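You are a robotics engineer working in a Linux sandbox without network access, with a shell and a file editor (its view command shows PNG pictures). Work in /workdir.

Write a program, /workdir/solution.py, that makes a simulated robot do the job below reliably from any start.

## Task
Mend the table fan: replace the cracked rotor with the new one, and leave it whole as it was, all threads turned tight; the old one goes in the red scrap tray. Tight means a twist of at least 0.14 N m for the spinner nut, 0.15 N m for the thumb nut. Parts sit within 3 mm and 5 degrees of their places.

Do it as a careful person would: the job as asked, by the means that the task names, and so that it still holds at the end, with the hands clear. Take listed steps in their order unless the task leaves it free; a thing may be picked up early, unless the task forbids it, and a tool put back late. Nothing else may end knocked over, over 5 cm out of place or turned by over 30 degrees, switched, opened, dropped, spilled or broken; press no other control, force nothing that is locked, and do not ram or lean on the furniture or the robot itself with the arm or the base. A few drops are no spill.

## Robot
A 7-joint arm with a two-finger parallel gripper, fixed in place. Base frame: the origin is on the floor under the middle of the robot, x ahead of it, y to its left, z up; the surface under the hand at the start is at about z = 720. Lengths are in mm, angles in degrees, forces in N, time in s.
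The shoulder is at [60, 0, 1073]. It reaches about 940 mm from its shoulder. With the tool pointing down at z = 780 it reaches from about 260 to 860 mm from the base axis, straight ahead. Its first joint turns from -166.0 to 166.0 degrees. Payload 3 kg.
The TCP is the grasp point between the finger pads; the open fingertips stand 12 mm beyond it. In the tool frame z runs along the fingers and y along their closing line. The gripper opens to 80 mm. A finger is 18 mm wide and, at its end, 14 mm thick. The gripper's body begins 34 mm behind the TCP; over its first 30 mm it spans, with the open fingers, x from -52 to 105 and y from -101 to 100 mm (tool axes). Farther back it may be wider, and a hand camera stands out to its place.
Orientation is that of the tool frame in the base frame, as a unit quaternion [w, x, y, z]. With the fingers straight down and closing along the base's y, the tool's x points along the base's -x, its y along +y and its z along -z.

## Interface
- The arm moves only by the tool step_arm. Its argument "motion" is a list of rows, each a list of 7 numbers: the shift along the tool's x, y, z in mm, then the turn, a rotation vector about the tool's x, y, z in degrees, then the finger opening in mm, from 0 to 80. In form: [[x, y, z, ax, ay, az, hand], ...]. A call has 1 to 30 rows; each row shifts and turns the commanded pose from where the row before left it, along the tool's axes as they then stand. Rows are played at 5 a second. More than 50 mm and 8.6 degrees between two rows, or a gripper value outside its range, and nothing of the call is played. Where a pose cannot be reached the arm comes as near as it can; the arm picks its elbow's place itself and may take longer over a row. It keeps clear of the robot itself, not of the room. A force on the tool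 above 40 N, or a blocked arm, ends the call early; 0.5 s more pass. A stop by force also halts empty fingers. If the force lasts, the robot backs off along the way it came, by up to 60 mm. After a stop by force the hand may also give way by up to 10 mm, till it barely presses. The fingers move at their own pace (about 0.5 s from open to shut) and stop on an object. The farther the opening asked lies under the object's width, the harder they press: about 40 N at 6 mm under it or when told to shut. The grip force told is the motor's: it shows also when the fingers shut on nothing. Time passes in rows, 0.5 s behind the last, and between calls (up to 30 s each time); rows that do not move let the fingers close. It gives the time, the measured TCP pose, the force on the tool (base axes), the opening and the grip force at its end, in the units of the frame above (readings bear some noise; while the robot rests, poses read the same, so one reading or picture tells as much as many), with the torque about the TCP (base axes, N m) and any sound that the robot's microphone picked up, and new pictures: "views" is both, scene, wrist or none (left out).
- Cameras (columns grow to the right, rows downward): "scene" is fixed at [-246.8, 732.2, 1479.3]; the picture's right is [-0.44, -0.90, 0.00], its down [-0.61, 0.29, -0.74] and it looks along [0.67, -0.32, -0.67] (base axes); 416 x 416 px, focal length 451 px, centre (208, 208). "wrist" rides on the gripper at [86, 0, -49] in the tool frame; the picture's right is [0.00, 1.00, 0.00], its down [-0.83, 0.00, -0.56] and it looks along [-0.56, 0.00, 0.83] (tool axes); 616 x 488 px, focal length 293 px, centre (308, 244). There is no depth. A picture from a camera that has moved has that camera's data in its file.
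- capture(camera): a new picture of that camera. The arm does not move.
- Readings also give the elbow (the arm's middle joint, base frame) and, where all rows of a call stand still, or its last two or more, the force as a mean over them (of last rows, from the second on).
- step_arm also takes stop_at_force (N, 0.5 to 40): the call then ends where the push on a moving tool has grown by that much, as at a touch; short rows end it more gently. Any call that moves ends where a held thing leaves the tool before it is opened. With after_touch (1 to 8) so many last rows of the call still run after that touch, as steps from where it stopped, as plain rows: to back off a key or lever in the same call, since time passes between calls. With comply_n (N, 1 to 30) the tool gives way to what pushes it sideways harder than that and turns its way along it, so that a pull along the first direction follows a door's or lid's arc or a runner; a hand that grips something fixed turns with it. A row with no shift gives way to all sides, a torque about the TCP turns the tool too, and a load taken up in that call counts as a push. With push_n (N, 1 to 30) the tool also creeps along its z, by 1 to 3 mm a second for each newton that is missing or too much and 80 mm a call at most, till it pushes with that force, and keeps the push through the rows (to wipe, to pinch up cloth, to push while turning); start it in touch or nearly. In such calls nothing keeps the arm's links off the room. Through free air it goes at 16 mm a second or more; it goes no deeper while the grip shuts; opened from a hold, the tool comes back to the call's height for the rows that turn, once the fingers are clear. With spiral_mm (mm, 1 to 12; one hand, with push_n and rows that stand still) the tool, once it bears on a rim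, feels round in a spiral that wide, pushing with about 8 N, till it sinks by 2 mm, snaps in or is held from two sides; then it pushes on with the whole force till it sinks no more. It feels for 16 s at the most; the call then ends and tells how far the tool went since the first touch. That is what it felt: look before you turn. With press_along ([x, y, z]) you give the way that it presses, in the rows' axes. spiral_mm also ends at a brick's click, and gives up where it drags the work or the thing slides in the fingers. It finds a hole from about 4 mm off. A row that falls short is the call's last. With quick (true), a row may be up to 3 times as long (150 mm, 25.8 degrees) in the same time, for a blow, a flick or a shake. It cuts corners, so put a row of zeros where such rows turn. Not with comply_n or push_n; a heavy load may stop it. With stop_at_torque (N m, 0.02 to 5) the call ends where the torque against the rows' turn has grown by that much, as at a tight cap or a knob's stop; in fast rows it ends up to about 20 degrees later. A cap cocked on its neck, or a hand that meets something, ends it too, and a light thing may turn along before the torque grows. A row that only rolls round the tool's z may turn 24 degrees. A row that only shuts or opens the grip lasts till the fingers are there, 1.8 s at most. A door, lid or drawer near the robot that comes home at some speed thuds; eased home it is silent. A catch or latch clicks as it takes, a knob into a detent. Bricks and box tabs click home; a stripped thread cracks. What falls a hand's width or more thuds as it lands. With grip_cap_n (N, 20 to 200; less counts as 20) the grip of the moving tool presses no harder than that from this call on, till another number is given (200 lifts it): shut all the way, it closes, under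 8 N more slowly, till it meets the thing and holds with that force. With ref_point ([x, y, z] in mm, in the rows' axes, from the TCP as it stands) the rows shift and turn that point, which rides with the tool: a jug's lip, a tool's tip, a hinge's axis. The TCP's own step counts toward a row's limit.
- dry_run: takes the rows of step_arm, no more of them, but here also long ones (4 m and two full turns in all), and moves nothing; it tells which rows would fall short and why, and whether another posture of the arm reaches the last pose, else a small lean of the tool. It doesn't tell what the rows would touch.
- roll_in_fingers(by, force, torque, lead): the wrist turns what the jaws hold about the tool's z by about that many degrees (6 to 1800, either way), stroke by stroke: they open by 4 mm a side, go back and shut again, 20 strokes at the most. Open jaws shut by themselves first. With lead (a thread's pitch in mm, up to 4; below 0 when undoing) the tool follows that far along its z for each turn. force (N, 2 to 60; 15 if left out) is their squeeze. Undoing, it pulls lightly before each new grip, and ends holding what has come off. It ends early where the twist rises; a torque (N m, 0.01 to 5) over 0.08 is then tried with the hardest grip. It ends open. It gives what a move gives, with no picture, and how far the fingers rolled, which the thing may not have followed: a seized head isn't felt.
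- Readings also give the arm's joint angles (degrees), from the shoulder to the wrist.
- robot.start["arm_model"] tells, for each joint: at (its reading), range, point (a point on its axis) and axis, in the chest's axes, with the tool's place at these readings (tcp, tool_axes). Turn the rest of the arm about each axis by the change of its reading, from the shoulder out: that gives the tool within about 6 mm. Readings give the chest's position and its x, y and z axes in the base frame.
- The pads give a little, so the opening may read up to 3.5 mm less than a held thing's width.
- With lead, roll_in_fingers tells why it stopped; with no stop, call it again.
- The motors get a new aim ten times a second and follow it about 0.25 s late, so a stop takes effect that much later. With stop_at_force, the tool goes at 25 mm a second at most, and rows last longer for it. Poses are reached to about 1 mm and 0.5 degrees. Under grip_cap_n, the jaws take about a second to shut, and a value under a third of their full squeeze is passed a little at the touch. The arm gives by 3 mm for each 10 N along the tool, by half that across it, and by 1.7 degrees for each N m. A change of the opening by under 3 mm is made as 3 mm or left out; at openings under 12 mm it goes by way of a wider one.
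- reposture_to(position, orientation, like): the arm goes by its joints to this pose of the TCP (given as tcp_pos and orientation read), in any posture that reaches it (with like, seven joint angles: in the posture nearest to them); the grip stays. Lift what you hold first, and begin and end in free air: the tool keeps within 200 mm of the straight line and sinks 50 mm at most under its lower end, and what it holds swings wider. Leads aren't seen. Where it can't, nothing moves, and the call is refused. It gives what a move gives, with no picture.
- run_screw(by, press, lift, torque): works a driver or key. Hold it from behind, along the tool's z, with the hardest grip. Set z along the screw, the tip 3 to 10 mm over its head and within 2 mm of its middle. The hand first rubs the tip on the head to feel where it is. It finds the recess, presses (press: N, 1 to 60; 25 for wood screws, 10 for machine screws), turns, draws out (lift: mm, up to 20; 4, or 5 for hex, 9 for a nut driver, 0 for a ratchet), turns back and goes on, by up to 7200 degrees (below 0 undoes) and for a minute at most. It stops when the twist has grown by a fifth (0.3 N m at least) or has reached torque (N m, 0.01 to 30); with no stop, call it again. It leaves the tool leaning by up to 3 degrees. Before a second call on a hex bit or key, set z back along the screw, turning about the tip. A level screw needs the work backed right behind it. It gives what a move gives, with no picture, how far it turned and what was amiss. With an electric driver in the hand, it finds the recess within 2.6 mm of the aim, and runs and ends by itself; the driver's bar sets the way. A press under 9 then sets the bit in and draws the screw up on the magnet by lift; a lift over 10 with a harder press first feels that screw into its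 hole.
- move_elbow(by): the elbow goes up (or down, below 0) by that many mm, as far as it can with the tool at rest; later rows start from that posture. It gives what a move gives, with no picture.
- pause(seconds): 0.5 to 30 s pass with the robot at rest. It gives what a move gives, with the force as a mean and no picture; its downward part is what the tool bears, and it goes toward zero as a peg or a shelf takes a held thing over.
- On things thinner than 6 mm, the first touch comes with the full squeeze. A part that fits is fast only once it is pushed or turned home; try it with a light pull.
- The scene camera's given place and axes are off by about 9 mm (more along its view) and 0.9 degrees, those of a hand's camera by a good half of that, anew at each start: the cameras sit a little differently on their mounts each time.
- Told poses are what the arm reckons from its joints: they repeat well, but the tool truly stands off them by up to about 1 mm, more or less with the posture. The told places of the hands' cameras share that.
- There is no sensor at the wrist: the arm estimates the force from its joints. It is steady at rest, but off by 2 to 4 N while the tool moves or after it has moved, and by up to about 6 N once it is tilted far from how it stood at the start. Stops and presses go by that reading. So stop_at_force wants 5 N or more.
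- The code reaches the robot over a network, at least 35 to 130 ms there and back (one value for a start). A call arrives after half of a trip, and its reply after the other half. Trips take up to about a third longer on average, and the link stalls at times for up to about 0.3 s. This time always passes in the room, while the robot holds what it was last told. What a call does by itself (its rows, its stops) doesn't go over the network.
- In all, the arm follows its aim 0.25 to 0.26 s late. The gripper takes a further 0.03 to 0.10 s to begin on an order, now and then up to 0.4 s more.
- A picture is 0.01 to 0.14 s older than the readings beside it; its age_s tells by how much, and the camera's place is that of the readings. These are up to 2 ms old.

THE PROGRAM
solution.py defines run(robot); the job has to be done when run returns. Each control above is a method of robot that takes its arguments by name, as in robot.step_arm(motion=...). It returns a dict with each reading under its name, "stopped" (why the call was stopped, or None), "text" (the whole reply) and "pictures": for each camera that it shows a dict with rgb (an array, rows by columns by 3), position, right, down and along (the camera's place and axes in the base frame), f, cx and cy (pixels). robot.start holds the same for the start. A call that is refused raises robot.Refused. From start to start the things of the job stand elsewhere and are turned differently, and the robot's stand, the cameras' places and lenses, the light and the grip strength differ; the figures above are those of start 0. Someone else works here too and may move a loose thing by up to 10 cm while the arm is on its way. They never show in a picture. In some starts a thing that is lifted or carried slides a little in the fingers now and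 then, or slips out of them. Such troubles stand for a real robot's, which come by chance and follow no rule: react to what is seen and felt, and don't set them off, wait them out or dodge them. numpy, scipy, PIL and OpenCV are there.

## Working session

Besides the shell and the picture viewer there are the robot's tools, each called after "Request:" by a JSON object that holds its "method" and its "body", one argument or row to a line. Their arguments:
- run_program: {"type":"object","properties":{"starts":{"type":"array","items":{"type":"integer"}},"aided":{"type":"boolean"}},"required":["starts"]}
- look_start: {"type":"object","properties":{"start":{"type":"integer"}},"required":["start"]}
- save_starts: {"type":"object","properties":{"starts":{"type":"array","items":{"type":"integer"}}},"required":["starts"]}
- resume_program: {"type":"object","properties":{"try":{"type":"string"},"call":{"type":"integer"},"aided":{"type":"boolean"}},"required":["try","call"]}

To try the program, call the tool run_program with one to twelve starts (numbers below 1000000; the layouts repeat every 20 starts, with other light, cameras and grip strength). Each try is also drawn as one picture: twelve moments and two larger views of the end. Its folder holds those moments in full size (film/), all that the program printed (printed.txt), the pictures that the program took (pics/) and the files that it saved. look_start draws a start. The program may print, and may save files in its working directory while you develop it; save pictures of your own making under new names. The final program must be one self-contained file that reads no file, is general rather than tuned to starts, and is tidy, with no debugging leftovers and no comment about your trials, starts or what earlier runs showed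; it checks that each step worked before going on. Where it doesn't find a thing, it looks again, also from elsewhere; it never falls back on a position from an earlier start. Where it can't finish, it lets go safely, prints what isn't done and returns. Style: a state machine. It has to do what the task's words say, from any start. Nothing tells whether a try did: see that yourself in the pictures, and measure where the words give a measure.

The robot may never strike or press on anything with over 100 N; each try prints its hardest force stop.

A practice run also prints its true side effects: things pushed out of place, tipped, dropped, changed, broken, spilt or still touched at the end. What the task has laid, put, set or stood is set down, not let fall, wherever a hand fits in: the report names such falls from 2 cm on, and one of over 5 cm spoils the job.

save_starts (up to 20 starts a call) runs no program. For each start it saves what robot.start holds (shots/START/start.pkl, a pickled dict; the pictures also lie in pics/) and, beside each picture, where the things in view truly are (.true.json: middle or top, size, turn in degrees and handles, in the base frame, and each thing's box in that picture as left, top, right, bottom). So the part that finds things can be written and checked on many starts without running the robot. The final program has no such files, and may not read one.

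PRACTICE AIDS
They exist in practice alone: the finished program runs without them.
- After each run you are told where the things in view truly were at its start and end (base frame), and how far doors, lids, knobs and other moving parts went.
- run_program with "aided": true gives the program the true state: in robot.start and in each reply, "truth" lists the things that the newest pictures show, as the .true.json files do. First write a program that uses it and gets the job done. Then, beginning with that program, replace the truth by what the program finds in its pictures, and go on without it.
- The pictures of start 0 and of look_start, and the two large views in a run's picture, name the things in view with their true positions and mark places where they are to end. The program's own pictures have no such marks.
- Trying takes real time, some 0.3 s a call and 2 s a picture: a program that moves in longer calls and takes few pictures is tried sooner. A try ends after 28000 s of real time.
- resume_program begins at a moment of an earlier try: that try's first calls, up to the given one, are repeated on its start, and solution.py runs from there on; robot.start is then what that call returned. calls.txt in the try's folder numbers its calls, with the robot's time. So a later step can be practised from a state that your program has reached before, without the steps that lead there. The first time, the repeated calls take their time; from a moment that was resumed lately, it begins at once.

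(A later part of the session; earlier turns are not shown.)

```bash
cd /workdir; sed -n 330,392p src/d_job.py; cat src/b_arm.py; cat dev/hook.py; cat dev/w5.py; cat dev/w1.py
```

```text
                raise Trouble("the fan is not seen from above")
            found[0][5] = nearest(found[0][5], fan[5] if views else bearing(fan), 15 if len(views) > 1 else 120)
            views.append(view)
            self.arm.mount, fan, error = calibrate(views, grilles + found[:1])
            grilles = [fit(v, grille_outline, fan, (10, 10, 6, 2, 2, 2), reaches=(4, 2))[0] for v in views]
        if error > 0.6 or support(views[0], seated_nuts_outline, fan) < 0.4:
            self.arm.mount = ORIGIN
            raise Trouble("the views of the fan do not agree")
        self.fan, self.rim_z = fan, fan[2]
        return views

    def clearest(self, views, look):
        """The pose of a thing on the table, from the view that shows most of it."""
        def seen(view, pose):
            edges = Edges(view, look.outline, pose, 2)
            return edges.support(pose) ** 3 * len(edges.weight)

        found = [(view, pose) for view in views for pose in find(view, look, self.fan, self.table_z, 480, 0.7)]
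        if not found:
            raise Trouble("the tray or the new rotor is not in sight")
        return max(found, key=lambda f: seen(*f))[1]

    def choose(self):
        """The next step, from where the errand's part is now."""
        if self.table is None:
            return State.SURVEY
        if self.errands and self.part.place is self.errands[0][1]:
            self.errands.pop(0)
        if len(self.errands) < self.errands_left:
            self.errands_left, self.setbacks = len(self.errands), 0
        if self.fan_lost or self.tray_lost:
            if not self.arm.carried_width or self.part.thread:
                return State.FIND_FAN if self.fan_lost else State.FIND_TRAY
            if self.errands[0][1] is not Place.TABLE:       # a wide part in the hand blocks the view
                self.errands.insert(0, (self.part, Place.TABLE))
        if not self.errands:
            return State.INSPECT
        part, goal = self.errands[0]
        if part.place is Place.UNKNOWN:
            return State.SEARCH
        if part.place is Place.HAND:
            return State.PUT_ON if goal is Place.FAN else State.SET_DOWN
        if part.thread and part.place in (Place.FAN, Place.THREAD):
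            return State.SCREW_ON if goal is Place.FAN else State.UNSCREW
        return State.PICK_UP

    def unscrew(self):
        """Undo a part till it rises no more."""
        part, thread = self.part, self.part.thread
        if part.place is Place.FAN:
            self.wrench(part, -1)
        else:
            self.straddle(part, thread.travel + part.grip + 2, 0)
        rises = [self.rise_on_thread(part)]
        while len(rises) < 2 or not thread.travel - 1.5 < rises[-1] < rises[-2] + 0.3:
            if len(rises) > 4 and rises[-1] < rises[-5] + 0.8:
                part.place = Place.FAN if rises[-1] < 1 else Place.THREAD
                raise Trouble(f"the {part.name} does not come up")
            self.spin(part, -1, rises[-1])
            rises.append(self.rise_on_thread(part))
        part.place, part.pose = Place.LOOSE, self.seat(part, thread.travel)
        return State.PICK_UP



# ----------------------------------------------------------------------- arm

def mid_roll(place):
    """The hand's yaw over a place when the wrist is in the middle of its travel."""
    return bearing(place) + 45.0


def leaning(pose):
    """The pose, leant back toward the robot where it is too far to be reached upright."""
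    lean = max(0.0, (apart(pose, SHOULDER) - EASY_REACH - 15) / 3.6)
    return pose + np.r_[0, 0, 0, lean * np.cross(radial(bearing(pose)), UP)[:2], 0]


def still(opening):
    return [[0, 0, 0, 0, 0, 0, opening]]


def roll(angle, opening, sink=0.0, step=24.0):
    """Rows that roll the hand, clockwise from above for a positive angle."""
    count = int(np.ceil(abs(angle) / step))
    return [[0, 0, sink / count, 0, 0, angle / count, opening]] * count


class Arm:
    """The robot, moved by poses of its hand."""

    def __init__(self, robot):
        self.robot = robot
        self.mount = ORIGIN
        self.opening = 80.0
        self.carried_width = None
        self.read(robot.start)

    def read(self, reply):
        w, x, y, z = reply["orientation"]
        place = np.array(reply["tcp_pos"], float)
        axes = Rotation.from_quat([x, y, z, w]).as_matrix() @ FLIP
        self.pose = pose_of(place, axes, bearing(place) - reply["joint angles"][6])
        self.width, self.stopped = reply["gripper_width"], reply["stopped"]
        self.twist = reply["wrist_torque"][2]
        if self.carried_width and abs(self.width - self.carried_width) > 5:
            self.carried_width = None
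            raise Slipped("the part has slipped out of the fingers")

    def play(self, rows, **options):
        """Play rows; tells whether all of them ran."""
        rows = np.array(rows, float).tolist()
        self.opening = rows[-1][6]
        for first in range(0, len(rows), 30):
            self.reply = self.robot.step_arm(motion=rows[first:first + 30], **options)
            self.read(self.reply)
            if self.stopped:
                return False
        return True

    def look(self):
        self.play(still(self.opening), views="wrist")
        return View(self.reply["pictures"]["wrist"], self.pose, self.width, self.mount)

    def grip(self, opening):
        self.carried_width = None
        if not self.play(still(opening)):
            self.play(still(opening))

    def move(self, target, step=45.0, **options):
        way = target - self.pose
        count = int(np.ceil(max(np.linalg.norm(way[:3]) / step, np.linalg.norm(way[3:]) / 8, 1)))
        poses = np.linspace(self.pose, target, count + 1)
        rows = []
        for here, there in zip(poses, poses[1:]):
            tool = axes_of(here) @ FLIP
            swing = Rotation.from_matrix(tool.T @ axes_of(there) @ FLIP).as_rotvec(degrees=True)
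            rows.append(np.r_[(there - here)[:3] @ tool, swing, self.opening])
        return self.play(rows, **options)

    def go(self, target):
        """Move through free air."""
        if not self.move(target):
            self.play(still(self.opening))
            raise Trouble(f"the arm did not get there ({self.stopped})")

    def feel(self, target, step=2.0, force=6.0):
        """Move slowly, till a touch; tells whether the way was free."""
        return self.move(target, step, stop_at_force=force)

    def rise(self, z):
        if self.pose[2] < z - 3:
            self.go(raised(self.pose, z - self.pose[2]))

    def travel(self, target, z):
        """Up to the height z, across, and down to the target."""
        z = max(z, target[2])
        if apart(target, self.pose) > 15 or abs(target[5] - self.pose[5]) > 10:
            self.rise(z)
            self.go(raised(target, z - target[2]))
        if np.linalg.norm(target - self.pose) > 2:
            self.go(target)


# ---- dev hook
import pickle as _pk, time as _time, traceback as _tb
np.set_printoptions(suppress=True, precision=1, linewidth=250, floatmode='fixed')
_L = open('log.txt', 'w'); _T0 = _time.time(); _J = [None]; _N = [0]; _PIC = [0]
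def _log(*a): print(*a, file=_L, flush=True)
_NAMES = {'grille': 'front grille'}
def _truth(reply, name, near):
    T = [t for t in reply.get('truth') or [] if t['name'] == _NAMES.get(name, name)]
    if not T: return ''
    t = min(T, key=lambda t: apart(t['centre'], near)); c = t.get('handles', [t['centre']])[0]
    return f"T({c[0]:.0f} {c[1]:.0f} b{t['foot_top_z'][0]:.0f} y{t['yaw']:.0f} t{t['tilt']})"
_play = Arm.play
def _hplay(self, rows, **kw):
    try: return _play(self, rows, **kw)
    finally:
        r = getattr(self, 'reply', None); J = _J[0]; _N[0] += (len(rows) + 29) // 30
        if r is not None:
            tr = _truth(r, J.part.name, self.pose) if J.errands else ''
            snd = [l for l in r['text'].split('\n') if 'sound' in l or 'heard' in l]
            if 'views' in kw:
                _PIC[0] += 1
                _pk.dump(dict(pic={k: v for k, v in r['pictures']['wrist'].items() if k != 'rgb'}, hand=self.pose, width=self.width, mount=self.mount, truth=r.get('truth'), fan=J.fan, held=J.held if self.carried_width else None), open(f'v{_PIC[0]:03d}.pkl', 'wb'))
            _log(f"  #{_N[0]} {r['time_s']:.0f}s", f"LOOK{_PIC[0]}" if 'views' in kw else f"{len(rows)}r{'/'.join(k.split('_')[-1][0] for k in kw)}", self.pose, 'F', np.array(r['wrist_force']), f"Tz{self.twist} w{self.width} ff{r['finger_force']}", tr, ('STOP ' + self.stopped[:75]) if self.stopped else '', *snd)
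Arm.play = _hplay
_fit = fit
def fit(view, outline, guess, spread, frame=ORIGIN, reaches=(8, 4, 2)):
    import sys
    p, q = _fit(view, outline, guess, spread, frame, reaches); f = sys._getframe(1)
    while f.f_code.co_name.startswith('<'): f = f.f_back
    if f.f_code.co_name not in ('refine', 'calibrate_on'): _log(f"      fit {f.f_code.co_name} {getattr(outline, '__name__', '')[:-8]}", p, f"{q:.2f}")
    return p, q
_find = find
def find(view, look, *a, **k):
    r = _find(view, look, *a, **k); _log('      find', look.cue, [(p, round(float(support(view, look.outline, p)), 2)) for p in r[:3]]); return r
def _wrap(name):
    f = getattr(Job, name)
    def g(self, *a, **k):
        _J[0] = self
        if name.upper() in State.__members__: _log(f"{name.upper()} #{_N[0]} rt{_time.time() - _T0:.0f}", *((self.part.name, self.part.place.name, '>', self.errands[0][1].name) if self.errands else ()))
        try: r = f(self, *a, **k)
        except Trouble as e:
            if name.upper() in State.__members__: _log(f"!! {name}: {type(e).__name__} {e}"); print(f"#{_N[0]} {name}: {e}")
            raise
        except Exception: _log('!! ' + _tb.format_exc()); raise
        if name in ('wrench', 'rise_on_thread'): _log(f"    = {name} {r:.2f}")
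        if name == 'calibrate_on': _log('    = mount', self.arm.mount, self.fan)
        return r
    setattr(Job, name, g)
for _n in [s.name.lower() for s in State if s is not State.DONE] + ['wrench', 'rise_on_thread', 'calibrate_on']: _wrap(_n)
MOST_SETBACKS = 4
from r import *
import re
np.set_printoptions(precision=2)
def blocks(run):
    cur=None; out=[]
    for l in open(f'/workdir/runs/{run}/log.txt'):
        if re.match(r'[A-Z_]+ #',l): cur=[l.strip(),[]]; out.append(cur)
        elif cur: cur[1].append(l.rstrip())
    return out
def vec(s): return np.array(s.split(),float)
if __name__=='__main__':
  for s in map(int,sys.argv[2:]):
    run=f'{sys.argv[1]}_start{s}'; B=blocks(run)
    for i,(h,L) in enumerate(B):
        if h.startswith('PICK_UP') and 'nut TABLE > FAN' in h and i+2<len(B) and B[i+2][0].startswith('PUT_ON'):
            ol=nut_outline if 'thumb' in h else spinner_outline
            looks=[int(re.search(r'LOOK(\d+)',l)[1]) for l in L if 'LOOK' in l]
            fits=[vec(re.search(r'\[(.*?)\]',l)[1]) for l in L if 'fit follow ' in l]
            V=[load(run,n) for n in looks[:3]]; p=fits[-1].copy()
            for reach in (4,2):
                E=[Edges(v,ol,p,reach) for v in V]
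                def c(x): p[:3]=x; return np.concatenate([e.costs(p) for e in E])
                p[:3]=least_squares(c,p[:3].copy()).x
            # truth offset in hand
            offs=[]
            for l in L[-6:]+B[i+2][1]:
                if 'STOP' in l: break
                m=re.search(r'\[(.*?)\] F .*w(\S+) ff(\S+) T\((\S+) (\S+) b(\S+)',l)
                if m and float(m[3])>20 and 'LOOK' not in l:
                    hnd=vec(m[1]); offs.append(relative(hnd,np.array([float(m[4]),float(m[5]),float(m[6]),0,0,0]))[:3])
            held=[vec(re.search(r'\[(.*?)\]',l)[1]) for l in L if 'fit pick_up' in l][0]
            hand=load(run,looks[3]).hand
            P=B[i+2][1]
            print(s,h.split()[3][:5],'tz',round(V[0].d['fan'][2]-135,1),'used',fits[-1][2],'tri',round(p[2],1),'held x',held[0],'tri x',round(relative(hand,p)[0],1),'truth',np.mean(offs,0).round(1),'spiral' if any('rn/m' in l for l in P) else '', 'gaps',sum('rf' in l for l in P), re.findall(r' t(\d+)\)',' '.join(P))[-1])
import re,glob,sys,numpy as np
pre=sys.argv[1]
for f in sorted(glob.glob(f'runs/{pre}_start*/log.txt')):
    L=open(f).read().split('\n'); st=None; out=[]
    for i,l in enumerate(L):
        m=re.match(r'([A-Z_]+) #\d+ rt\d+ (.*)',l)
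        if m:
            if out: print(f[5:-8],st[:9],st.split()[1][:5],' | '.join(out)); out=[]
            st=m[1]+' '+m[2]
        if re.search(r'11rt ',l) and st and st.startswith(('TIGHTEN',)):
            def P(l): 
                a=np.array(re.search(r'\[(.*?)\]',l)[1].split(),float); tz=float(re.search(r'Tz(\S+)',l)[1]); y=re.search(r' y(-?\d+) ',l)
                return a[5],tz,int(y[1]) if y else 0
            a,b,c=P(L[i-1]),P(l),P(L[i+1])
            out.append(f"{a[0]-b[0]:3.0f}{'S' if 'torque grew' in l else 'F' if 'STOP' in l else ' '} n{(a[2]-b[2]+180)%360-180:3d} tz{a[1]:5.2f},{b[1]:5.2f},{c[1]:5.2f}")
```

```bash
cd /workdir; ls runs/011_start114; wc runs/011_start114/log.txt; sed -n 1,30p runs/011_start114/log.txt | cut -c1-250; cat runs/011_start114/printed.txt | head -30
```

```text
calls.txt
film
film.png
log.txt
pics
printed.txt
solution.py
v001.pkl
v002.pkl
v003.pkl
v004.pkl
v005.pkl
v006.pkl
v007.pkl
v008.pkl
v009.pkl
v010.pkl
v011.pkl
v012.pkl
v013.pkl
v014.pkl
v015.pkl
v016.pkl
v017.pkl
v018.pkl
v019.pkl
v020.pkl
v021.pkl
v022.pkl
v023.pkl
v024.pkl
v025.pkl
v026.pkl
v027.pkl
v028.pkl
v029.pkl
v030.pkl
v031.pkl
v032.pkl
v033.pkl
v034.pkl
v035.pkl
v036.pkl
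v037.pkl
v038.pkl
v039.pkl
v040.pkl
v041.pkl
v042.pkl
v043.pkl
v044.pkl
v045.pkl
v046.pkl
v047.pkl
v048.pkl
v049.pkl
v050.pkl
v051.pkl
v052.pkl
v053.pkl
v054.pkl
v055.pkl
v056.pkl
v057.pkl
v058.pkl
v059.pkl
v060.pkl
v061.pkl
v062.pkl
v063.pkl
v064.pkl
v065.pkl
v066.pkl
v067.pkl
v068.pkl
v069.pkl
v070.pkl
v071.pkl
v072.pkl
v073.pkl
v074.pkl
v075.pkl
v076.pkl
v077.pkl
v078.pkl
v079.pkl
v080.pkl
v081.pkl
v082.pkl
v083.pkl
v084.pkl
v085.pkl
v086.pkl
v087.pkl
v088.pkl
v089.pkl
v090.pkl
v091.pkl
v092.pkl
v093.pkl
v094.pkl
v095.pkl
v096.pkl
v097.pkl
v098.pkl
v099.pkl
v100.pkl
v101.pkl
v102.pkl
v103.pkl
v104.pkl
v105.pkl
v106.pkl
v107.pkl
v108.pkl
v109.pkl
v110.pkl
v111.pkl
v112.pkl
v113.pkl
v114.pkl
v115.pkl
v116.pkl
v117.pkl
v118.pkl
v119.pkl
v120.pkl
v121.pkl
v122.pkl
v123.pkl
v124.pkl
v125.pkl
v126.pkl
v127.pkl
v128.pkl
v129.pkl
v130.pkl
v131.pkl
v132.pkl
v133.pkl
v134.pkl
v135.pkl
v136.pkl
v137.pkl
v138.pkl
v139.pkl
v140.pkl
v141.pkl
v142.pkl
v143.pkl
v144.pkl
v145.pkl
v146.pkl
v147.pkl
v148.pkl
v149.pkl
v150.pkl
v151.pkl
v152.pkl
v153.pkl
v154.pkl
v155.pkl
v156.pkl
v157.pkl
v158.pkl
v159.pkl
v160.pkl
v161.pkl
v162.pkl
v163.pkl
v164.pkl
v165.pkl
v166.pkl
v167.pkl
v168.pkl
v169.pkl
v170.pkl
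v171.pkl
v172.pkl
v173.pkl
v174.pkl
v175.pkl
v176.pkl
v177.pkl
v178.pkl
v179.pkl
v180.pkl
v181.pkl
v182.pkl
v183.pkl
v184.pkl
v185.pkl
v186.pkl
v187.pkl
v188.pkl
v189.pkl
v190.pkl
v191.pkl
v192.pkl
v193.pkl
v194.pkl
v195.pkl
v196.pkl
v197.pkl
v198.pkl
v199.pkl
v200.pkl
v201.pkl
v202.pkl
v203.pkl
v204.pkl
v205.pkl
v206.pkl
v207.pkl
v208.pkl
v209.pkl
v210.pkl
v211.pkl
v212.pkl
v213.pkl
v214.pkl
v215.pkl
v216.pkl
v217.pkl
v218.pkl
v219.pkl
v220.pkl
v221.pkl
v222.pkl
v223.pkl
v224.pkl
v225.pkl
v226.pkl
v227.pkl
v228.pkl
v229.pkl
v230.pkl
v231.pkl
v232.pkl
v233.pkl
v234.pkl
v235.pkl
v236.pkl
v237.pkl
v238.pkl
v239.pkl
  1578  20098 117953 runs/011_start114/log.txt
SURVEY #0 rt0 thumb nut FAN > TABLE
  #1 1s 3r [ 468.7  215.4 1149.6    0.0   -0.1   -0.0] F [ 0.4 -0.2  0.9] Tz0.03 w80.0 ff0.1  
  #2 2s 4r [ 432.3  195.9 1150.3   -0.1    0.1   28.0] F [ 0.8  0.0 -0.6] Tz0.44 w80.0 ff0.1  
  #3 3s LOOK1 [ 432.0  195.8 1150.5   -0.2    0.2   27.8] F [ 1.4 -0.1 -0.9] Tz0.33 w80.0 ff0.1  
      find white [(array([374.3, 406.9, 856.2,  -0.2,   0.3,  45.1]), 0.97)]
  #4 7s 6r [ 374.4  406.5 1001.4    0.3   -0.0  -12.5] F [ 0.0 -1.4 -0.9] Tz0.24 w80.0 ff0.0  
  #5 9s LOOK2 [ 373.6  407.0 1000.3    0.3   -0.0  -12.5] F [ 0.5 -1.3 -0.1] Tz0.27 w80.0 ff0.1  
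      find white [(array([376.6, 409.2, 855.7,   0.3,   0.4,  45.1]), 0.99)]
  #6 12s 9r [338.8 458.1 975.4  -0.3  -0.0  57.0] F [ 1.0 -1.7  0.5] Tz0.13 w80.0 ff0.0  
  #7 13s LOOK3 [338.9 458.1 975.5  -0.1  -0.1  56.8] F [ 1.0 -1.5  0.4] Tz0.16 w80.0 ff0.0  
      find white [(array([376.8, 407.2, 854.9,   0.2,  -0.1,  45.1]), 0.94)]
  #8 16s 9r [414.5 458.5 974.6  -0.4   0.0 127.3] F [-0.8 -0.4 -0.5] Tz0.18 w80.0 ff0.0  
  #9 17s LOOK4 [414.4 458.5 974.6  -0.4  -0.1 127.1] F [-0.8 -0.5 -0.4] Tz0.2 w80.0 ff0.1  
      find white [(array([378.1, 406.9, 855.0,   0.1,  -0.0,  45.2]), 0.97)]
  #10 22s 12r [378.0 407.7 939.5   0.3   0.1 217.1] F [ 0.0  0.3 -0.1] Tz0.2 w80.0 ff0.1  
  #11 22s LOOK5 [377.9 407.8 939.5   0.3   0.1 216.9] F [ 0.2  0.2 -0.1] Tz0.21 w80.0 ff0.0  
      find white [(array([378.2, 407.1, 855.1,  -0.1,   0.1,  45.1]), 0.97)]
  #12 26s 10r [293.3 417.7 924.8  -0.0  -0.1 136.9] F [ 1.0 -1.9 -1.0] Tz0.21 w80.0 ff0.0  
  #13 27s LOOK6 [293.0 417.8 924.7   0.1  -0.1 137.1] F [ 1.1 -2.0 -1.1] Tz0.22 w80.0 ff0.0  
      find white [(array([377.7, 407.1, 854.9,   0.1,   0.0,  45.2]), 0.95)]
    = mount [-1.4  0.0  1.1 -0.4 -0.2 -0.0] [378.0 406.9 855.1   0.1   0.0  45.1]
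  #14 29s 2r [ 292.2  417.8 1000.2    0.1   -0.1  137.1] F [ 0.1 -1.3 -0.8] Tz0.26 w80.0 ff0.0  
  #15 31s 4r [ 293.2  418.2 1150.6    0.1   -0.1  137.1] F [-0.3 -2.6 -2.7] Tz-0.1 w80.0 ff0.1  
  #16 32s 7r [ 103.8  417.4 1149.7   -0.3    0.2   83.7] F [ 1.4 -0.9 -0.1] Tz0.29 w80.0 ff0.0  
  #17 33s LOOK7 [ 104.0  417.5 1149.8   -0.2    0.3   84.1] F [ 1.3 -1.0  0.1] Tz0.31 w80.0 ff0.1  
  #18 36s 6r [ 318.2  331.4 1150.0    0.4   -0.2   52.2] F [ 0.3 -1.1 -0.3] Tz0.28 w80.0 ff0.1  
  #19 37s LOOK8 [ 318.2  331.3 1150.0    0.4   -0.2   52.2] F [ 0.2 -1.2 -0.1] Tz0.28 w80.0 ff0.1  
  #20 39s 6r [ 454.3  141.8 1150.2   -0.2    0.1   19.6] F [-0.3 -0.8  0.0] Tz0.07 w80.0 ff0.0  
  #21 40s LOOK9 [ 453.9  142.3 1150.3   -0.4    0.1   19.7] F [-0.4 -0.8 -0.1] Tz0.07 w80.0 ff0.1  
      find red []
#220 unscrew: the spinner nut does not come up
#242 unscrew: the spinner nut does not come up
The fan has its new rotor and is closed tight; the cracked rotor lies in the tray.
```

```bash
cd /workdir; for s in 101 102 107 108 109 110 111 112 113 114 117 118; do echo -n "$s: "; awk '/^[A-Z_]+ #/{ if(st!="" && w!="") printf("%s[%s] ", st, w); st=substr($1,1,3) "-" substr($4,1,2); w=""} /= wrench/{w=w" "$3} END{print ""}' runs/011_start$s/log.txt; done; echo; awk '/^UNSCREW.*spinner/{p=1} /^PICK_UP.*spinner/{if(p) exit} p' runs/011_start114/log.txt | grep -v 'fit ' | cut -c1-170
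```

```text
101: UNS-th[ -0.00] UNS-th[ -0.02] UNS-th[ -0.02] UNS-sp[ -0.03] TIG-sp[ 0.00 0.24 0.28] TIG-th[ -0.02 -0.02 -0.02 0.02 -0.02 0.01 -0.02 0.14 0.14 0.44 0.43] TIG-th[ -0.01 -0.01 -0.02 -0.01 -0.04 0.53 0.18 0.26] TIG-th[ -0.14 -0.01 -0.02 -0.02 0.02 0.02 0.35 0.44] 
102: UNS-th[ 0.02] UNS-th[ -0.02] UNS-th[ -0.01] UNS-sp[ 0.01] TIG-sp[ 0.03 0.04 -0.14 -0.05 0.04 0.20 0.43] TIG-th[ 0.54 0.44] TIG-th[ 0.38 0.38] TIG-th[ -0.02 0.05 0.34 0.49] 
107: UNS-th[ -0.02] UNS-th[ -0.01] UNS-th[ -0.02] UNS-sp[ -0.02] TIG-sp[ -0.06 0.25 0.24] TIG-th[ 0.38 0.44] TIG-th[ 0.32 0.06 0.48] TIG-th[ 0.16 0.31 0.47] 
108: UNS-th[ -0.00] UNS-th[ -0.02] UNS-th[ 0.01] UNS-sp[ -0.05] TIG-sp[ 0.29 0.51] TIG-th[ 0.10 0.01 -0.01 -0.01 0.31 0.46] TIG-th[ 0.28 0.45] TIG-th[ 0.06 0.03 0.36 0.64] 
109: UNS-th[ -0.02] UNS-th[ 0.03] UNS-th[ 0.02] UNS-sp[ -0.03] TIG-sp[ 0.49 0.28] TIG-th[ -0.02 -0.02 0.00 -0.01 -0.01 0.12 0.35 0.32] TIG-th[ 0.01 0.02 0.01 -0.01 -0.01 0.00 0.46 0.53] TIG-th[ 0.22 0.18 0.46] 
110: UNS-th[ -0.02] UNS-th[ -0.02] UNS-th[ -0.02] UNS-sp[ -0.09] TIG-sp[ 0.00 0.02 0.03 0.02 0.00 0.04 0.14 0.21 0.36] TIG-th[ -0.07 -0.01 0.02 0.24 0.42] TIG-th[ 0.07 -0.02 0.32 0.49] TIG-th[ 0.34 0.55] 
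111: UNS-th[ -0.01] UNS-th[ -0.01] UNS-th[ -0.02] UNS-sp[ -0.03] TIG-sp[ 0.44 0.37] TIG-th[ -0.02 -0.18 -0.03 -0.03 -0.03 0.02 -0.04 0.34 0.59] TIG-th[ 0.40 0.35] TIG-th[ 0.13 0.23 0.45] 
112: UNS-th[ 0.03] UNS-th[ 0.02] UNS-th[ 0.02] UNS-sp[ -0.03] TIG-sp[ 0.68 0.49] TIG-th[ 0.13 0.08 -0.10 0.53 0.27] TIG-th[ 0.00 0.00 -0.02 -0.02 -0.02 0.17 0.23 0.44] TIG-th[ 0.10 0.37 0.54] 
113: UNS-th[ -0.01] UNS-th[ -0.00] UNS-th[ -0.02] UNS-sp[ -0.07] TIG-sp[ 0.05 0.22 0.43] TIG-th[ -0.03 -0.02 -0.03 0.02 0.40 0.33] TIG-th[ 0.05 -0.03 -0.03 0.17 0.54 0.41] TIG-th[ -0.04 0.18 0.55 0.39] 
114: UNS-th[ 0.04] UNS-th[ -0.03] UNS-th[ -0.04] UNS-sp[ -0.12] TIG-sp[ -0.17 0.48 0.38] TIG-th[ -0.01 0.23 0.38] TIG-th[ 0.03 -0.02 0.03 -0.01 0.00 -0.01 0.03 -0.02 -0.01 -0.08 0.19 0.49 0.41] TIG-th[ 0.25 0.27] 
117: UNS-th[ 0.03] UNS-th[ -0.05] UNS-th[ -0.03] UNS-sp[ -0.14] TIG-sp[ 0.29 0.62] TIG-th[ 0.01 -0.01 0.29 0.51] TIG-th[ 0.02 -0.03 0.16 0.47 0.16 0.48] TIG-th[ 0.09 0.00 -0.02 0.00 0.01 -0.03 -0.05 0.03 -0.01 -0.07 0.02 0.41 0.38] 
118: UNS-th[ -0.03] UNS-th[ -0.03] UNS-th[ -0.02] UNS-sp[ -0.01] TIG-sp[ 0.45 0.27] TIG-th[ 0.03 0.01 0.26 -0.02 0.48] TIG-th[ 0.45 0.49] TIG-th[ 0.41 0.39] 

UNSCREW #189 rt1980 spinner nut FAN > TABLE
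  #190 457s 3r [700.1 395.4 924.9   0.0   0.3 105.1] F [ 0.5 -1.2  0.0] Tz0.21 w55.7 ff0.1  
  #191 459s 8r [376.8 408.2 923.4   0.0   0.0  75.0] F [ 1.6 -0.4 -0.1] Tz0.37 w38.6 ff0.0  
  #192 460s LOOK68 [376.8 408.3 923.5   0.0   0.0  75.0] F [ 1.4 -0.9 -0.1] Tz0.36 w38.6 ff0.1  
  #193 463s 12rf [376.6 408.2 864.7   0.0   0.0  75.0] F [-0.8 -0.4  1.2] Tz0.29 w38.6 ff0.2  
  #194 464s 1r [377.8 407.9 864.6   0.2  -0.0  74.9] F [ 1.2 -0.7  0.8] Tz0.24 w30.6 ff42.9  
  #195 467s 10rt [377.2 407.9 864.7  -0.1   0.1 115.0] F [ 2.8 -3.0  0.9] Tz0.36 w30.6 ff43.0  
  #196 468s 1r [376.9 408.2 864.6  -0.1   0.1 115.0] F [ 0.5 -0.7 -0.1] Tz0.24 w38.6 ff0.0  
  #197 469s 3rf [376.7 408.0 862.1  -0.1   0.1  97.1] F [ 0.1 -1.5  0.1] Tz0.32 w38.6 ff0.0  
    = wrench -0.12
  #198 470s LOOK69 [376.7 408.0 862.2  -0.1   0.1  97.2] F [-0.1 -1.4  0.3] Tz0.32 w38.6 ff0.0  
    = rise_on_thread 0.11
  #199 474s 16rf [376.8 408.2 862.8   0.1  -0.1 -23.3] F [ 0.0 -0.9  0.5] Tz0.29 w38.6 ff0.0  
  #200 479s 22r [376.7 408.1 864.0   0.4  -0.4 -23.5] F [ 0.1 -1.2 -0.2] Tz0.22 w39.0 ff0.2  
  #201 480s LOOK70 [376.8 407.9 863.9   0.3  -0.3 -23.0] F [ 0.4 -0.7  0.1] Tz0.24 w39.0 ff0.1  
    = rise_on_thread 0.87
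  #202 486s 22r [377.1 407.7 864.4  -0.0  -0.2 -23.5] F [ 0.2 -0.7  0.2] Tz0.26 w39.1 ff0.1  
  #203 486s LOOK71 [377.0 407.9 864.6  -0.0  -0.2 -23.0] F [ 0.0 -0.7 -0.1] Tz0.17 w39.1 ff0.1  
    = rise_on_thread 1.64
  #204 492s 22r [376.8 408.0 865.9   0.2  -0.3 -23.4] F [ 1.2 -0.7 -0.1] Tz0.18 w39.0 ff0.0  
  #205 493s LOOK72 [376.8 407.9 865.5   0.3  -0.1 -23.1] F [ 1.1 -0.6 -0.7] Tz0.23 w39.0 ff0.1  
    = rise_on_thread 2.41
  #206 498s 22r [377.2 408.0 866.6  -0.1  -0.3 -23.5] F [-0.7  0.0 -1.0] Tz0.36 w39.1 ff0.1  
  #207 499s LOOK73 [377.1 408.1 866.5  -0.1  -0.3 -23.1] F [-0.9  0.1 -1.0] Tz0.26 w39.1 ff0.1  
    = rise_on_thread 3.30
  #208 505s 22r [376.7 407.9 867.8   0.3  -0.2 -23.7] F [ 0.5 -1.0  0.3] Tz0.28 w39.0 ff0.0  
  #209 505s LOOK74 [376.4 408.1 867.6   0.3  -0.2 -23.0] F [ 0.6 -1.2  0.0] Tz0.25 w39.0 ff0.0  
    = rise_on_thread 4.10
  #210 511s 22r [376.8 407.8 868.1   0.2  -0.3 -23.7] F [ 1.2 -0.4  0.3] Tz0.37 w39.3 ff0.1  
  #211 512s LOOK75 [376.7 408.0 868.2   0.2  -0.3 -23.1] F [ 1.0 -0.8  0.5] Tz0.39 w39.3 ff0.0  
    = rise_on_thread 4.88
  #212 518s 22r [376.7 407.6 869.8   0.2  -0.2 -23.7] F [-0.6 -1.3 -0.6] Tz0.38 w39.0 ff0.1  
  #213 518s LOOK76 [376.5 408.0 870.1   0.2  -0.2 -23.1] F [-0.2 -2.0 -1.2] Tz0.42 w39.0 ff0.1  
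    = rise_on_thread 5.68
  #214 520s 1rf [376.6 408.0 867.7   0.1  -0.1 -23.1] F [-0.4 -1.2  0.0] Tz0.46 w39.0 ff0.0  
  #215 525s 22r [377.2 408.2 868.8   0.0   0.0 -23.3] F [ 0.0 -1.0 -0.5] Tz0.23 w39.3 ff0.0  
  #216 526s LOOK77 [377.1 408.3 868.7   0.0   0.0 -22.7] F [ 0.3 -1.1 -0.9] Tz0.22 w39.3 ff0.1  
    = rise_on_thread 6.56
  #217 531s 22r [377.1 408.3 869.3   0.0   0.0 -23.3] F [ 0.5  0.4 -0.5] Tz0.18 w39.0 ff0.0  
  #218 532s LOOK78 [376.8 408.6 869.1   0.0   0.0 -22.7] F [ 0.2  0.8 -0.5] Tz0.18 w39.0 ff0.1  
    = rise_on_thread 7.41
  #219 538s 22r [377.1 407.8 870.5  -0.0  -0.1 -23.2] F [ 0.0 -1.1 -0.2] Tz0.23 w38.8 ff0.0  
  #220 538s LOOK79 [376.8 408.0 870.3  -0.0  -0.1 -22.7] F [ 0.0 -1.2 -0.1] Tz0.22 w38.8 ff0.1  
    = rise_on_thread 5.16
!! unscrew: Trouble the spinner nut does not come up
BACK_OFF #220 rt2273 spinner nut THREAD > TABLE
  #221 539s 1r [376.8 408.0 870.4  -0.0  -0.1 -22.7] F [-0.1 -1.0 -0.1] Tz0.22 w38.8 ff0.1  
  #222 541s 5rf [377.1 408.9 895.7  -0.0  -0.1 -22.7] F [-0.7 -0.8 -1.9] Tz0.2 w38.8 ff0.1  
  #223 542s 1r [376.9 408.6 924.3  -0.0  -0.1 -22.7] F [ 0.7 -1.4 -1.1] Tz0.15 w38.8 ff0.1  
CHOOSE #223 rt2280 spinner nut THREAD > TABLE
UNSCREW #223 rt2280 spinner nut THREAD > TABLE
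  #224 545s 15r [376.9 407.7 924.3  -0.2   0.2  97.1] F [ 0.2 -0.5 -0.8] Tz0.38 w38.8 ff0.0  
  #225 546s LOOK80 [376.7 407.9 924.3  -0.2   0.2  96.9] F [ 0.2 -0.5 -0.9] Tz0.38 w38.8 ff0.1  
  #226 549s 11rf [376.9 407.8 872.7   0.3  -0.2  97.4] F [-0.3 -0.6  0.6] Tz0.43 w38.8 ff0.0  
  #227 550s LOOK81 [376.9 407.9 873.0   0.3  -0.2  97.4] F [-0.4 -0.4  0.5] Tz0.43 w38.8 ff0.1  
  #228 551s 2r [376.2 407.9 923.8   0.3  -0.1  97.4] F [ 1.4  0.0 -2.1] Tz0.3 w38.8 ff0.1  
  #229 552s LOOK82 [376.3 407.9 923.5   0.3  -0.2  97.4] F [ 1.4 -0.1 -2.0] Tz0.29 w38.8 ff0.0  
    = rise_on_thread 10.04
  #230 556s 16r [378.0 407.7 923.5  -0.1  -0.1 -23.4] F [-0.2 -1.1  0.1] Tz0.18 w38.8 ff0.0  
  #231 556s LOOK83 [378.1 407.6 923.5  -0.1   0.0 -23.2] F [-0.1 -1.0  0.0] Tz0.18 w38.8 ff0.1  
  #232 559s 11rf [377.9 407.7 872.9  -0.1   0.0 -23.2] F [ 0.1 -0.8  0.7] Tz0.57 w38.8 ff0.1  
  #233 565s 22r [378.2 407.0 874.6   0.1  -0.0 -23.7] F [ 0.5 -0.9 -0.7] Tz0.23 w39.0 ff0.2  
  #234 565s LOOK84 [377.9 407.2 874.6   0.1  -0.0 -23.1] F [ 0.5 -0.7 -0.6] Tz0.32 w39.0 ff0.0  
    = rise_on_thread -0.26
  #235 567s 3rf [378.1 407.3 861.8   0.0   0.0 -22.5] F [-0.6 -0.7  0.4] Tz0.4 w39.0 ff0.1  
  #236 572s 22r [378.8 407.7 862.8  -0.2   0.0 -23.2] F [-0.7 -1.1  0.0] Tz0.14 w39.1 ff0.0  
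  #237 573s LOOK85 [378.8 407.5 862.6  -0.3   0.2 -22.7] F [-0.3 -0.7 -0.8] Tz0.09 w39.1 ff0.0  
    = rise_on_thread 4.16
  #238 574s 1rf [375.9 407.6 866.9   0.2  -0.2 -22.7] F [ 0.5 -0.9 -1.3] Tz0.14 w39.1 ff0.0  
  #239 579s 22r [375.8 407.7 867.7   0.1  -0.2 -23.2] F [ 0.7 -0.7 -1.1] Tz0.31 w39.0 ff0.0  
  #240 580s LOOK86 [375.7 407.7 867.5   0.1  -0.1 -22.7] F [ 1.1 -0.4 -1.1] Tz0.34 w39.0 ff0.0  
    = rise_on_thread 4.91
  #241 586s 22r [376.3 407.8 868.3   0.2  -0.4 -23.1] F [ 0.0 -2.0 -0.1] Tz0.12 w39.3 ff0.0  
  #242 586s LOOK87 [376.2 407.7 868.1   0.2  -0.4 -22.6] F [ 0.1 -1.6  0.2] Tz0.12 w39.3 ff0.1  
    = rise_on_thread 5.71
!! unscrew: Trouble the spinner nut does not come up
BACK_OFF #242 rt2416 spinner nut THREAD > TABLE
  #243 588s 1r [376.2 407.7 868.2   0.2  -0.4 -22.5] F [ 0.1 -1.6  0.1] Tz0.11 w39.3 ff0.1  
  #244 589s 5rf [375.9 407.4 893.3   0.2  -0.3 -22.6] F [ 0.1 -0.8 -2.0] Tz0.11 w39.3 ff0.0  
  #245 590s 1r [375.9 407.7 924.9   0.2  -0.4 -22.5] F [-0.1 -0.9 -2.0] Tz0.21 w39.3 ff0.1  
CHOOSE #245 rt2423 spinner nut THREAD > TABLE
UNSCREW #245 rt2423 spinner nut THREAD > TABLE
  #246 594s 15r [376.9 408.8 922.8   0.1   0.2  97.2] F [0.6 0.4 0.9] Tz0.37 w39.3 ff0.0  
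  #247 594s LOOK88 [377.0 408.9 923.1   0.1   0.3  96.9] F [0.3 0.5 0.8] Tz0.37 w39.3 ff0.0  
  #248 597s 11rf [376.5 408.6 872.3  -0.3  -0.0  97.4] F [ 0.4 -1.3  0.8] Tz0.26 w39.3 ff0.1  
  #249 598s LOOK89 [376.6 408.5 872.4  -0.3  -0.0  97.4] F [ 0.6 -1.2  1.0] Tz0.24 w39.3 ff0.0  
    = rise_on_thread 5.52
  #250 602s 16rf [376.2 408.8 867.1   0.0   0.1 -23.0] F [ 0.0 -0.8  0.1] Tz0.14 w39.3 ff0.1  
  #251 607s 22r [377.0 408.8 868.2   0.0   0.0 -23.7] F [ 0.4 -0.9  1.0] Tz0.5 w39.0 ff0.1  
  #252 608s LOOK90 [376.8 408.9 868.2   0.0   0.0 -23.0] F [ 0.2 -0.7  0.6] Tz0.42 w39.0 ff0.1  
    = rise_on_thread 6.47
  #253 613s 22r [376.9 408.3 870.2   0.5   0.1 -23.5] F [ 0.4 -0.8 -0.5] Tz0.11 w39.0 ff0.0  
  #254 614s LOOK91 [376.6 408.5 870.1   0.5   0.1 -23.0] F [ 0.2 -0.3 -0.2] Tz0.14 w39.0 ff0.1  
    = rise_on_thread 7.26
  #255 620s 22r [376.0 408.9 870.4   0.4   0.0 -23.1] F [ 0.1 -1.5  0.1] Tz0.37 w39.1 ff0.1  
  #256 621s LOOK92 [376.4 408.5 870.3   0.4   0.0 -22.6] F [ 0.1 -1.1 -0.3] Tz0.27 w39.1 ff0.0  
    = rise_on_thread 7.35
```

```bash
cd /workdir; cat dev/r.py; awk '/^UNSCREW.*spinner/{p=1} /^PICK_UP.*spinner/{if(p) exit} p' runs/011_start114/log.txt | sed -n '/LOOK77/,/LOOK87/p' | cut -c1-150 | grep -E 'fit|LOOK|=' | head -70
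```

```text
import sys, glob, pickle, numpy as np, cv2
sys.path.insert(0,'/workdir/tmp')
from lib import *
from PIL import Image
np.set_printoptions(suppress=True, precision=1, linewidth=250, floatmode='fixed')
def load(run, n, mask=True):
    d=pickle.load(open(f'/workdir/runs/{run}/v{n:03d}.pkl','rb'))
    f=sorted(glob.glob(f'/workdir/runs/{run}/pics/*_wrist.png'), key=lambda s:int(s.split('/')[-1].split('_')[0]))[n]
    pic=dict(d['pic']); pic['rgb']=np.array(Image.open(f).convert('RGB'))
    v=View(pic,d['hand'],d['width'],d['mount']); v.rgb=pic['rgb']; v.d=d; v.file=f
    return v
def maskrotor(v):
    for hull in ROTOR_HULLS: v.mask(compose(v.hand, v.d['held']), hull)
def tr(v,name,near=None):
    T=[t for t in v.d['truth'] or [] if t['name']==name]
    if not T: return None
    return min(T,key=lambda t: apart(t['centre'], v.hand if near is None else near))
def draw(v, items, s=2, box=None, showmask=True):
    im=v.rgb.copy()
    if showmask: im[v.clear==0]=(im[v.clear==0]*0.6+np.array([60,0,60])*0.4).astype(np.uint8)
    im=cv2.resize(im,None,fx=s,fy=s,interpolation=cv2.INTER_CUBIC)
    for outline,pose in items:
        e=Edges(v,outline,pose,2)
        ok=(e.weight>0.3)&(abs(e.misses(pose))<1.5)
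        for p,o in zip(v.project(points_of(pose,e.points)),ok):
            cv2.circle(im,tuple(int(round(x)) for x in (p+0.5)*s-0.5),max(1,s//2),(0,255,0) if o else (255,0,0),-1)
    if box: im=im[box[1]*s:box[3]*s, box[0]*s:box[2]*s]
    return im
def save(ims, cols=2, name='/workdir/tmp/m.png'):
    h=max(i.shape[0] for i in ims); w=max(i.shape[1] for i in ims)
    rows=(len(ims)+cols-1)//cols
    M=np.zeros((rows*h,cols*w,3),np.uint8)
    for k,i in enumerate(ims): M[k//cols*h:k//cols*h+i.shape[0], k%cols*w:k%cols*w+i.shape[1]]=i
    Image.fromarray(M).save(name)
  #216 526s LOOK77 [377.1 408.3 868.7   0.0   0.0 -22.7] F [ 0.3 -1.1 -0.9] Tz0.22 w39.3 ff0.1  
      fit follow_fan housing [376.9 407.9 854.6  -0.0   0.1  45.2] 0.92
      fit best spinner [-0.0 -0.2  0.4  0.0  0.0  0.0] 0.19
      fit best spinner [ 0.1 -0.1  6.6  0.0  0.0  0.0] 0.88
      fit best spinner [ 0.1 -0.1  6.6  0.0  0.0  0.0] 0.88
    = rise_on_thread 6.56
  #218 532s LOOK78 [376.8 408.6 869.1   0.0   0.0 -22.7] F [ 0.2  0.8 -0.5] Tz0.18 w39.0 ff0.1  
      fit follow_fan housing [376.8 407.9 854.7  -0.0   0.0  45.2] 0.92
      fit best spinner [-0.0  0.1  0.3  0.0  0.0  0.0] 0.10
      fit best spinner [-0.0 -0.3  2.5  0.0  0.0  0.0] 0.09
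      fit best spinner [0.0 0.1 7.4 0.0 0.0 0.0] 0.84
    = rise_on_thread 7.41
  #220 538s LOOK79 [376.8 408.0 870.3  -0.0  -0.1 -22.7] F [ 0.0 -1.2 -0.1] Tz0.22 w38.8 ff0.1  
      fit follow_fan housing [377.0 407.8 854.6  -0.0   0.1  45.2] 0.90
      fit best spinner [-0.0  0.0 -0.1  0.0  0.0  0.0] 0.12
      fit best spinner [-0.0  0.0  5.2  0.0  0.0  0.0] 0.66
      fit best spinner [-0.0  0.0  5.2  0.0  0.0  0.0] 0.66
    = rise_on_thread 5.16
  #225 546s LOOK80 [376.7 407.9 924.3  -0.2   0.2  96.9] F [ 0.2 -0.5 -0.9] Tz0.38 w38.8 ff0.1  
      fit follow_fan housing [377.4 407.6 855.1  -0.0  -0.1  45.4] 0.96
  #227 550s LOOK81 [376.9 407.9 873.0   0.3  -0.2  97.4] F [-0.4 -0.4  0.5] Tz0.43 w38.8 ff0.1  
      fit follow_fan housing [377.2 407.7 854.7  -0.0  -0.0  45.4] 0.80
      fit best spinner [-0.0  0.5  1.5  0.0  0.0  0.0] 0.24
      fit best spinner [ 0.0 -0.9  5.2  0.0  0.0  0.0] 0.22
      fit best spinner [0.0 0.4 7.1 0.0 0.0 0.0] 0.29
  #229 552s LOOK82 [376.3 407.9 923.5   0.3  -0.2  97.4] F [ 1.4 -0.1 -2.0] Tz0.29 w38.8 ff0.0  
      fit follow_fan housing [377.4 407.5 854.9  -0.0  -0.0  45.3] 0.97
      fit best spinner [0.0 2.4 2.6 0.0 0.0 0.0] 0.57
      fit best spinner [0.0 2.3 5.8 0.0 0.0 0.0] 0.45
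      fit best spinner [ 0.2  2.7 10.0  0.0  0.0  0.0] 0.81
    = rise_on_thread 10.04
  #231 556s LOOK83 [378.1 407.6 923.5  -0.1   0.0 -23.2] F [-0.1 -1.0  0.0] Tz0.18 w38.8 ff0.1  
      fit follow_fan housing [376.9 407.9 854.7   0.0   0.0  45.4] 1.00
  #234 565s LOOK84 [377.9 407.2 874.6   0.1  -0.0 -23.1] F [ 0.5 -0.7 -0.6] Tz0.32 w39.0 ff0.0  
      fit follow_fan housing [376.8 407.8 854.5   0.0   0.0  45.4] 0.87
      fit best spinner [-0.0 -0.3 -0.3  0.0  0.0  0.0] 0.86
      fit best spinner [-0.0 -0.3 -0.2  0.0  0.0  0.0] 0.86
      fit best spinner [ 0.0 -0.2  5.8  0.0  0.0  0.0] 0.33
    = rise_on_thread -0.26
  #237 573s LOOK85 [378.8 407.5 862.6  -0.3   0.2 -22.7] F [-0.3 -0.7 -0.8] Tz0.09 w39.1 ff0.0  
      fit follow_fan housing [376.8 407.7 854.4   0.0   0.1  45.4] 0.91
      fit best spinner [-0.0  0.1 -0.7  0.0  0.0  0.0] 0.22
      fit best spinner [0.1 0.1 4.2 0.0 0.0 0.0] 0.76
      fit best spinner [0.1 0.2 4.2 0.0 0.0 0.0] 0.76
    = rise_on_thread 4.16
  #240 580s LOOK86 [375.7 407.7 867.5   0.1  -0.1 -22.7] F [ 1.1 -0.4 -1.1] Tz0.34 w39.0 ff0.0  
      fit follow_fan housing [376.6 407.8 854.7   0.0   0.0  45.4] 0.92
      fit best spinner [-0.0  0.1 -0.2  0.0  0.0  0.0] 0.24
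      fit best spinner [0.0 0.1 4.9 0.0 0.0 0.0] 0.81
      fit best spinner [0.0 0.1 4.9 0.0 0.0 0.0] 0.81
    = rise_on_thread 4.91
  #242 586s LOOK87 [376.2 407.7 868.1   0.2  -0.4 -22.6] F [ 0.1 -1.6  0.2] Tz0.12 w39.3 ff0.1  
```

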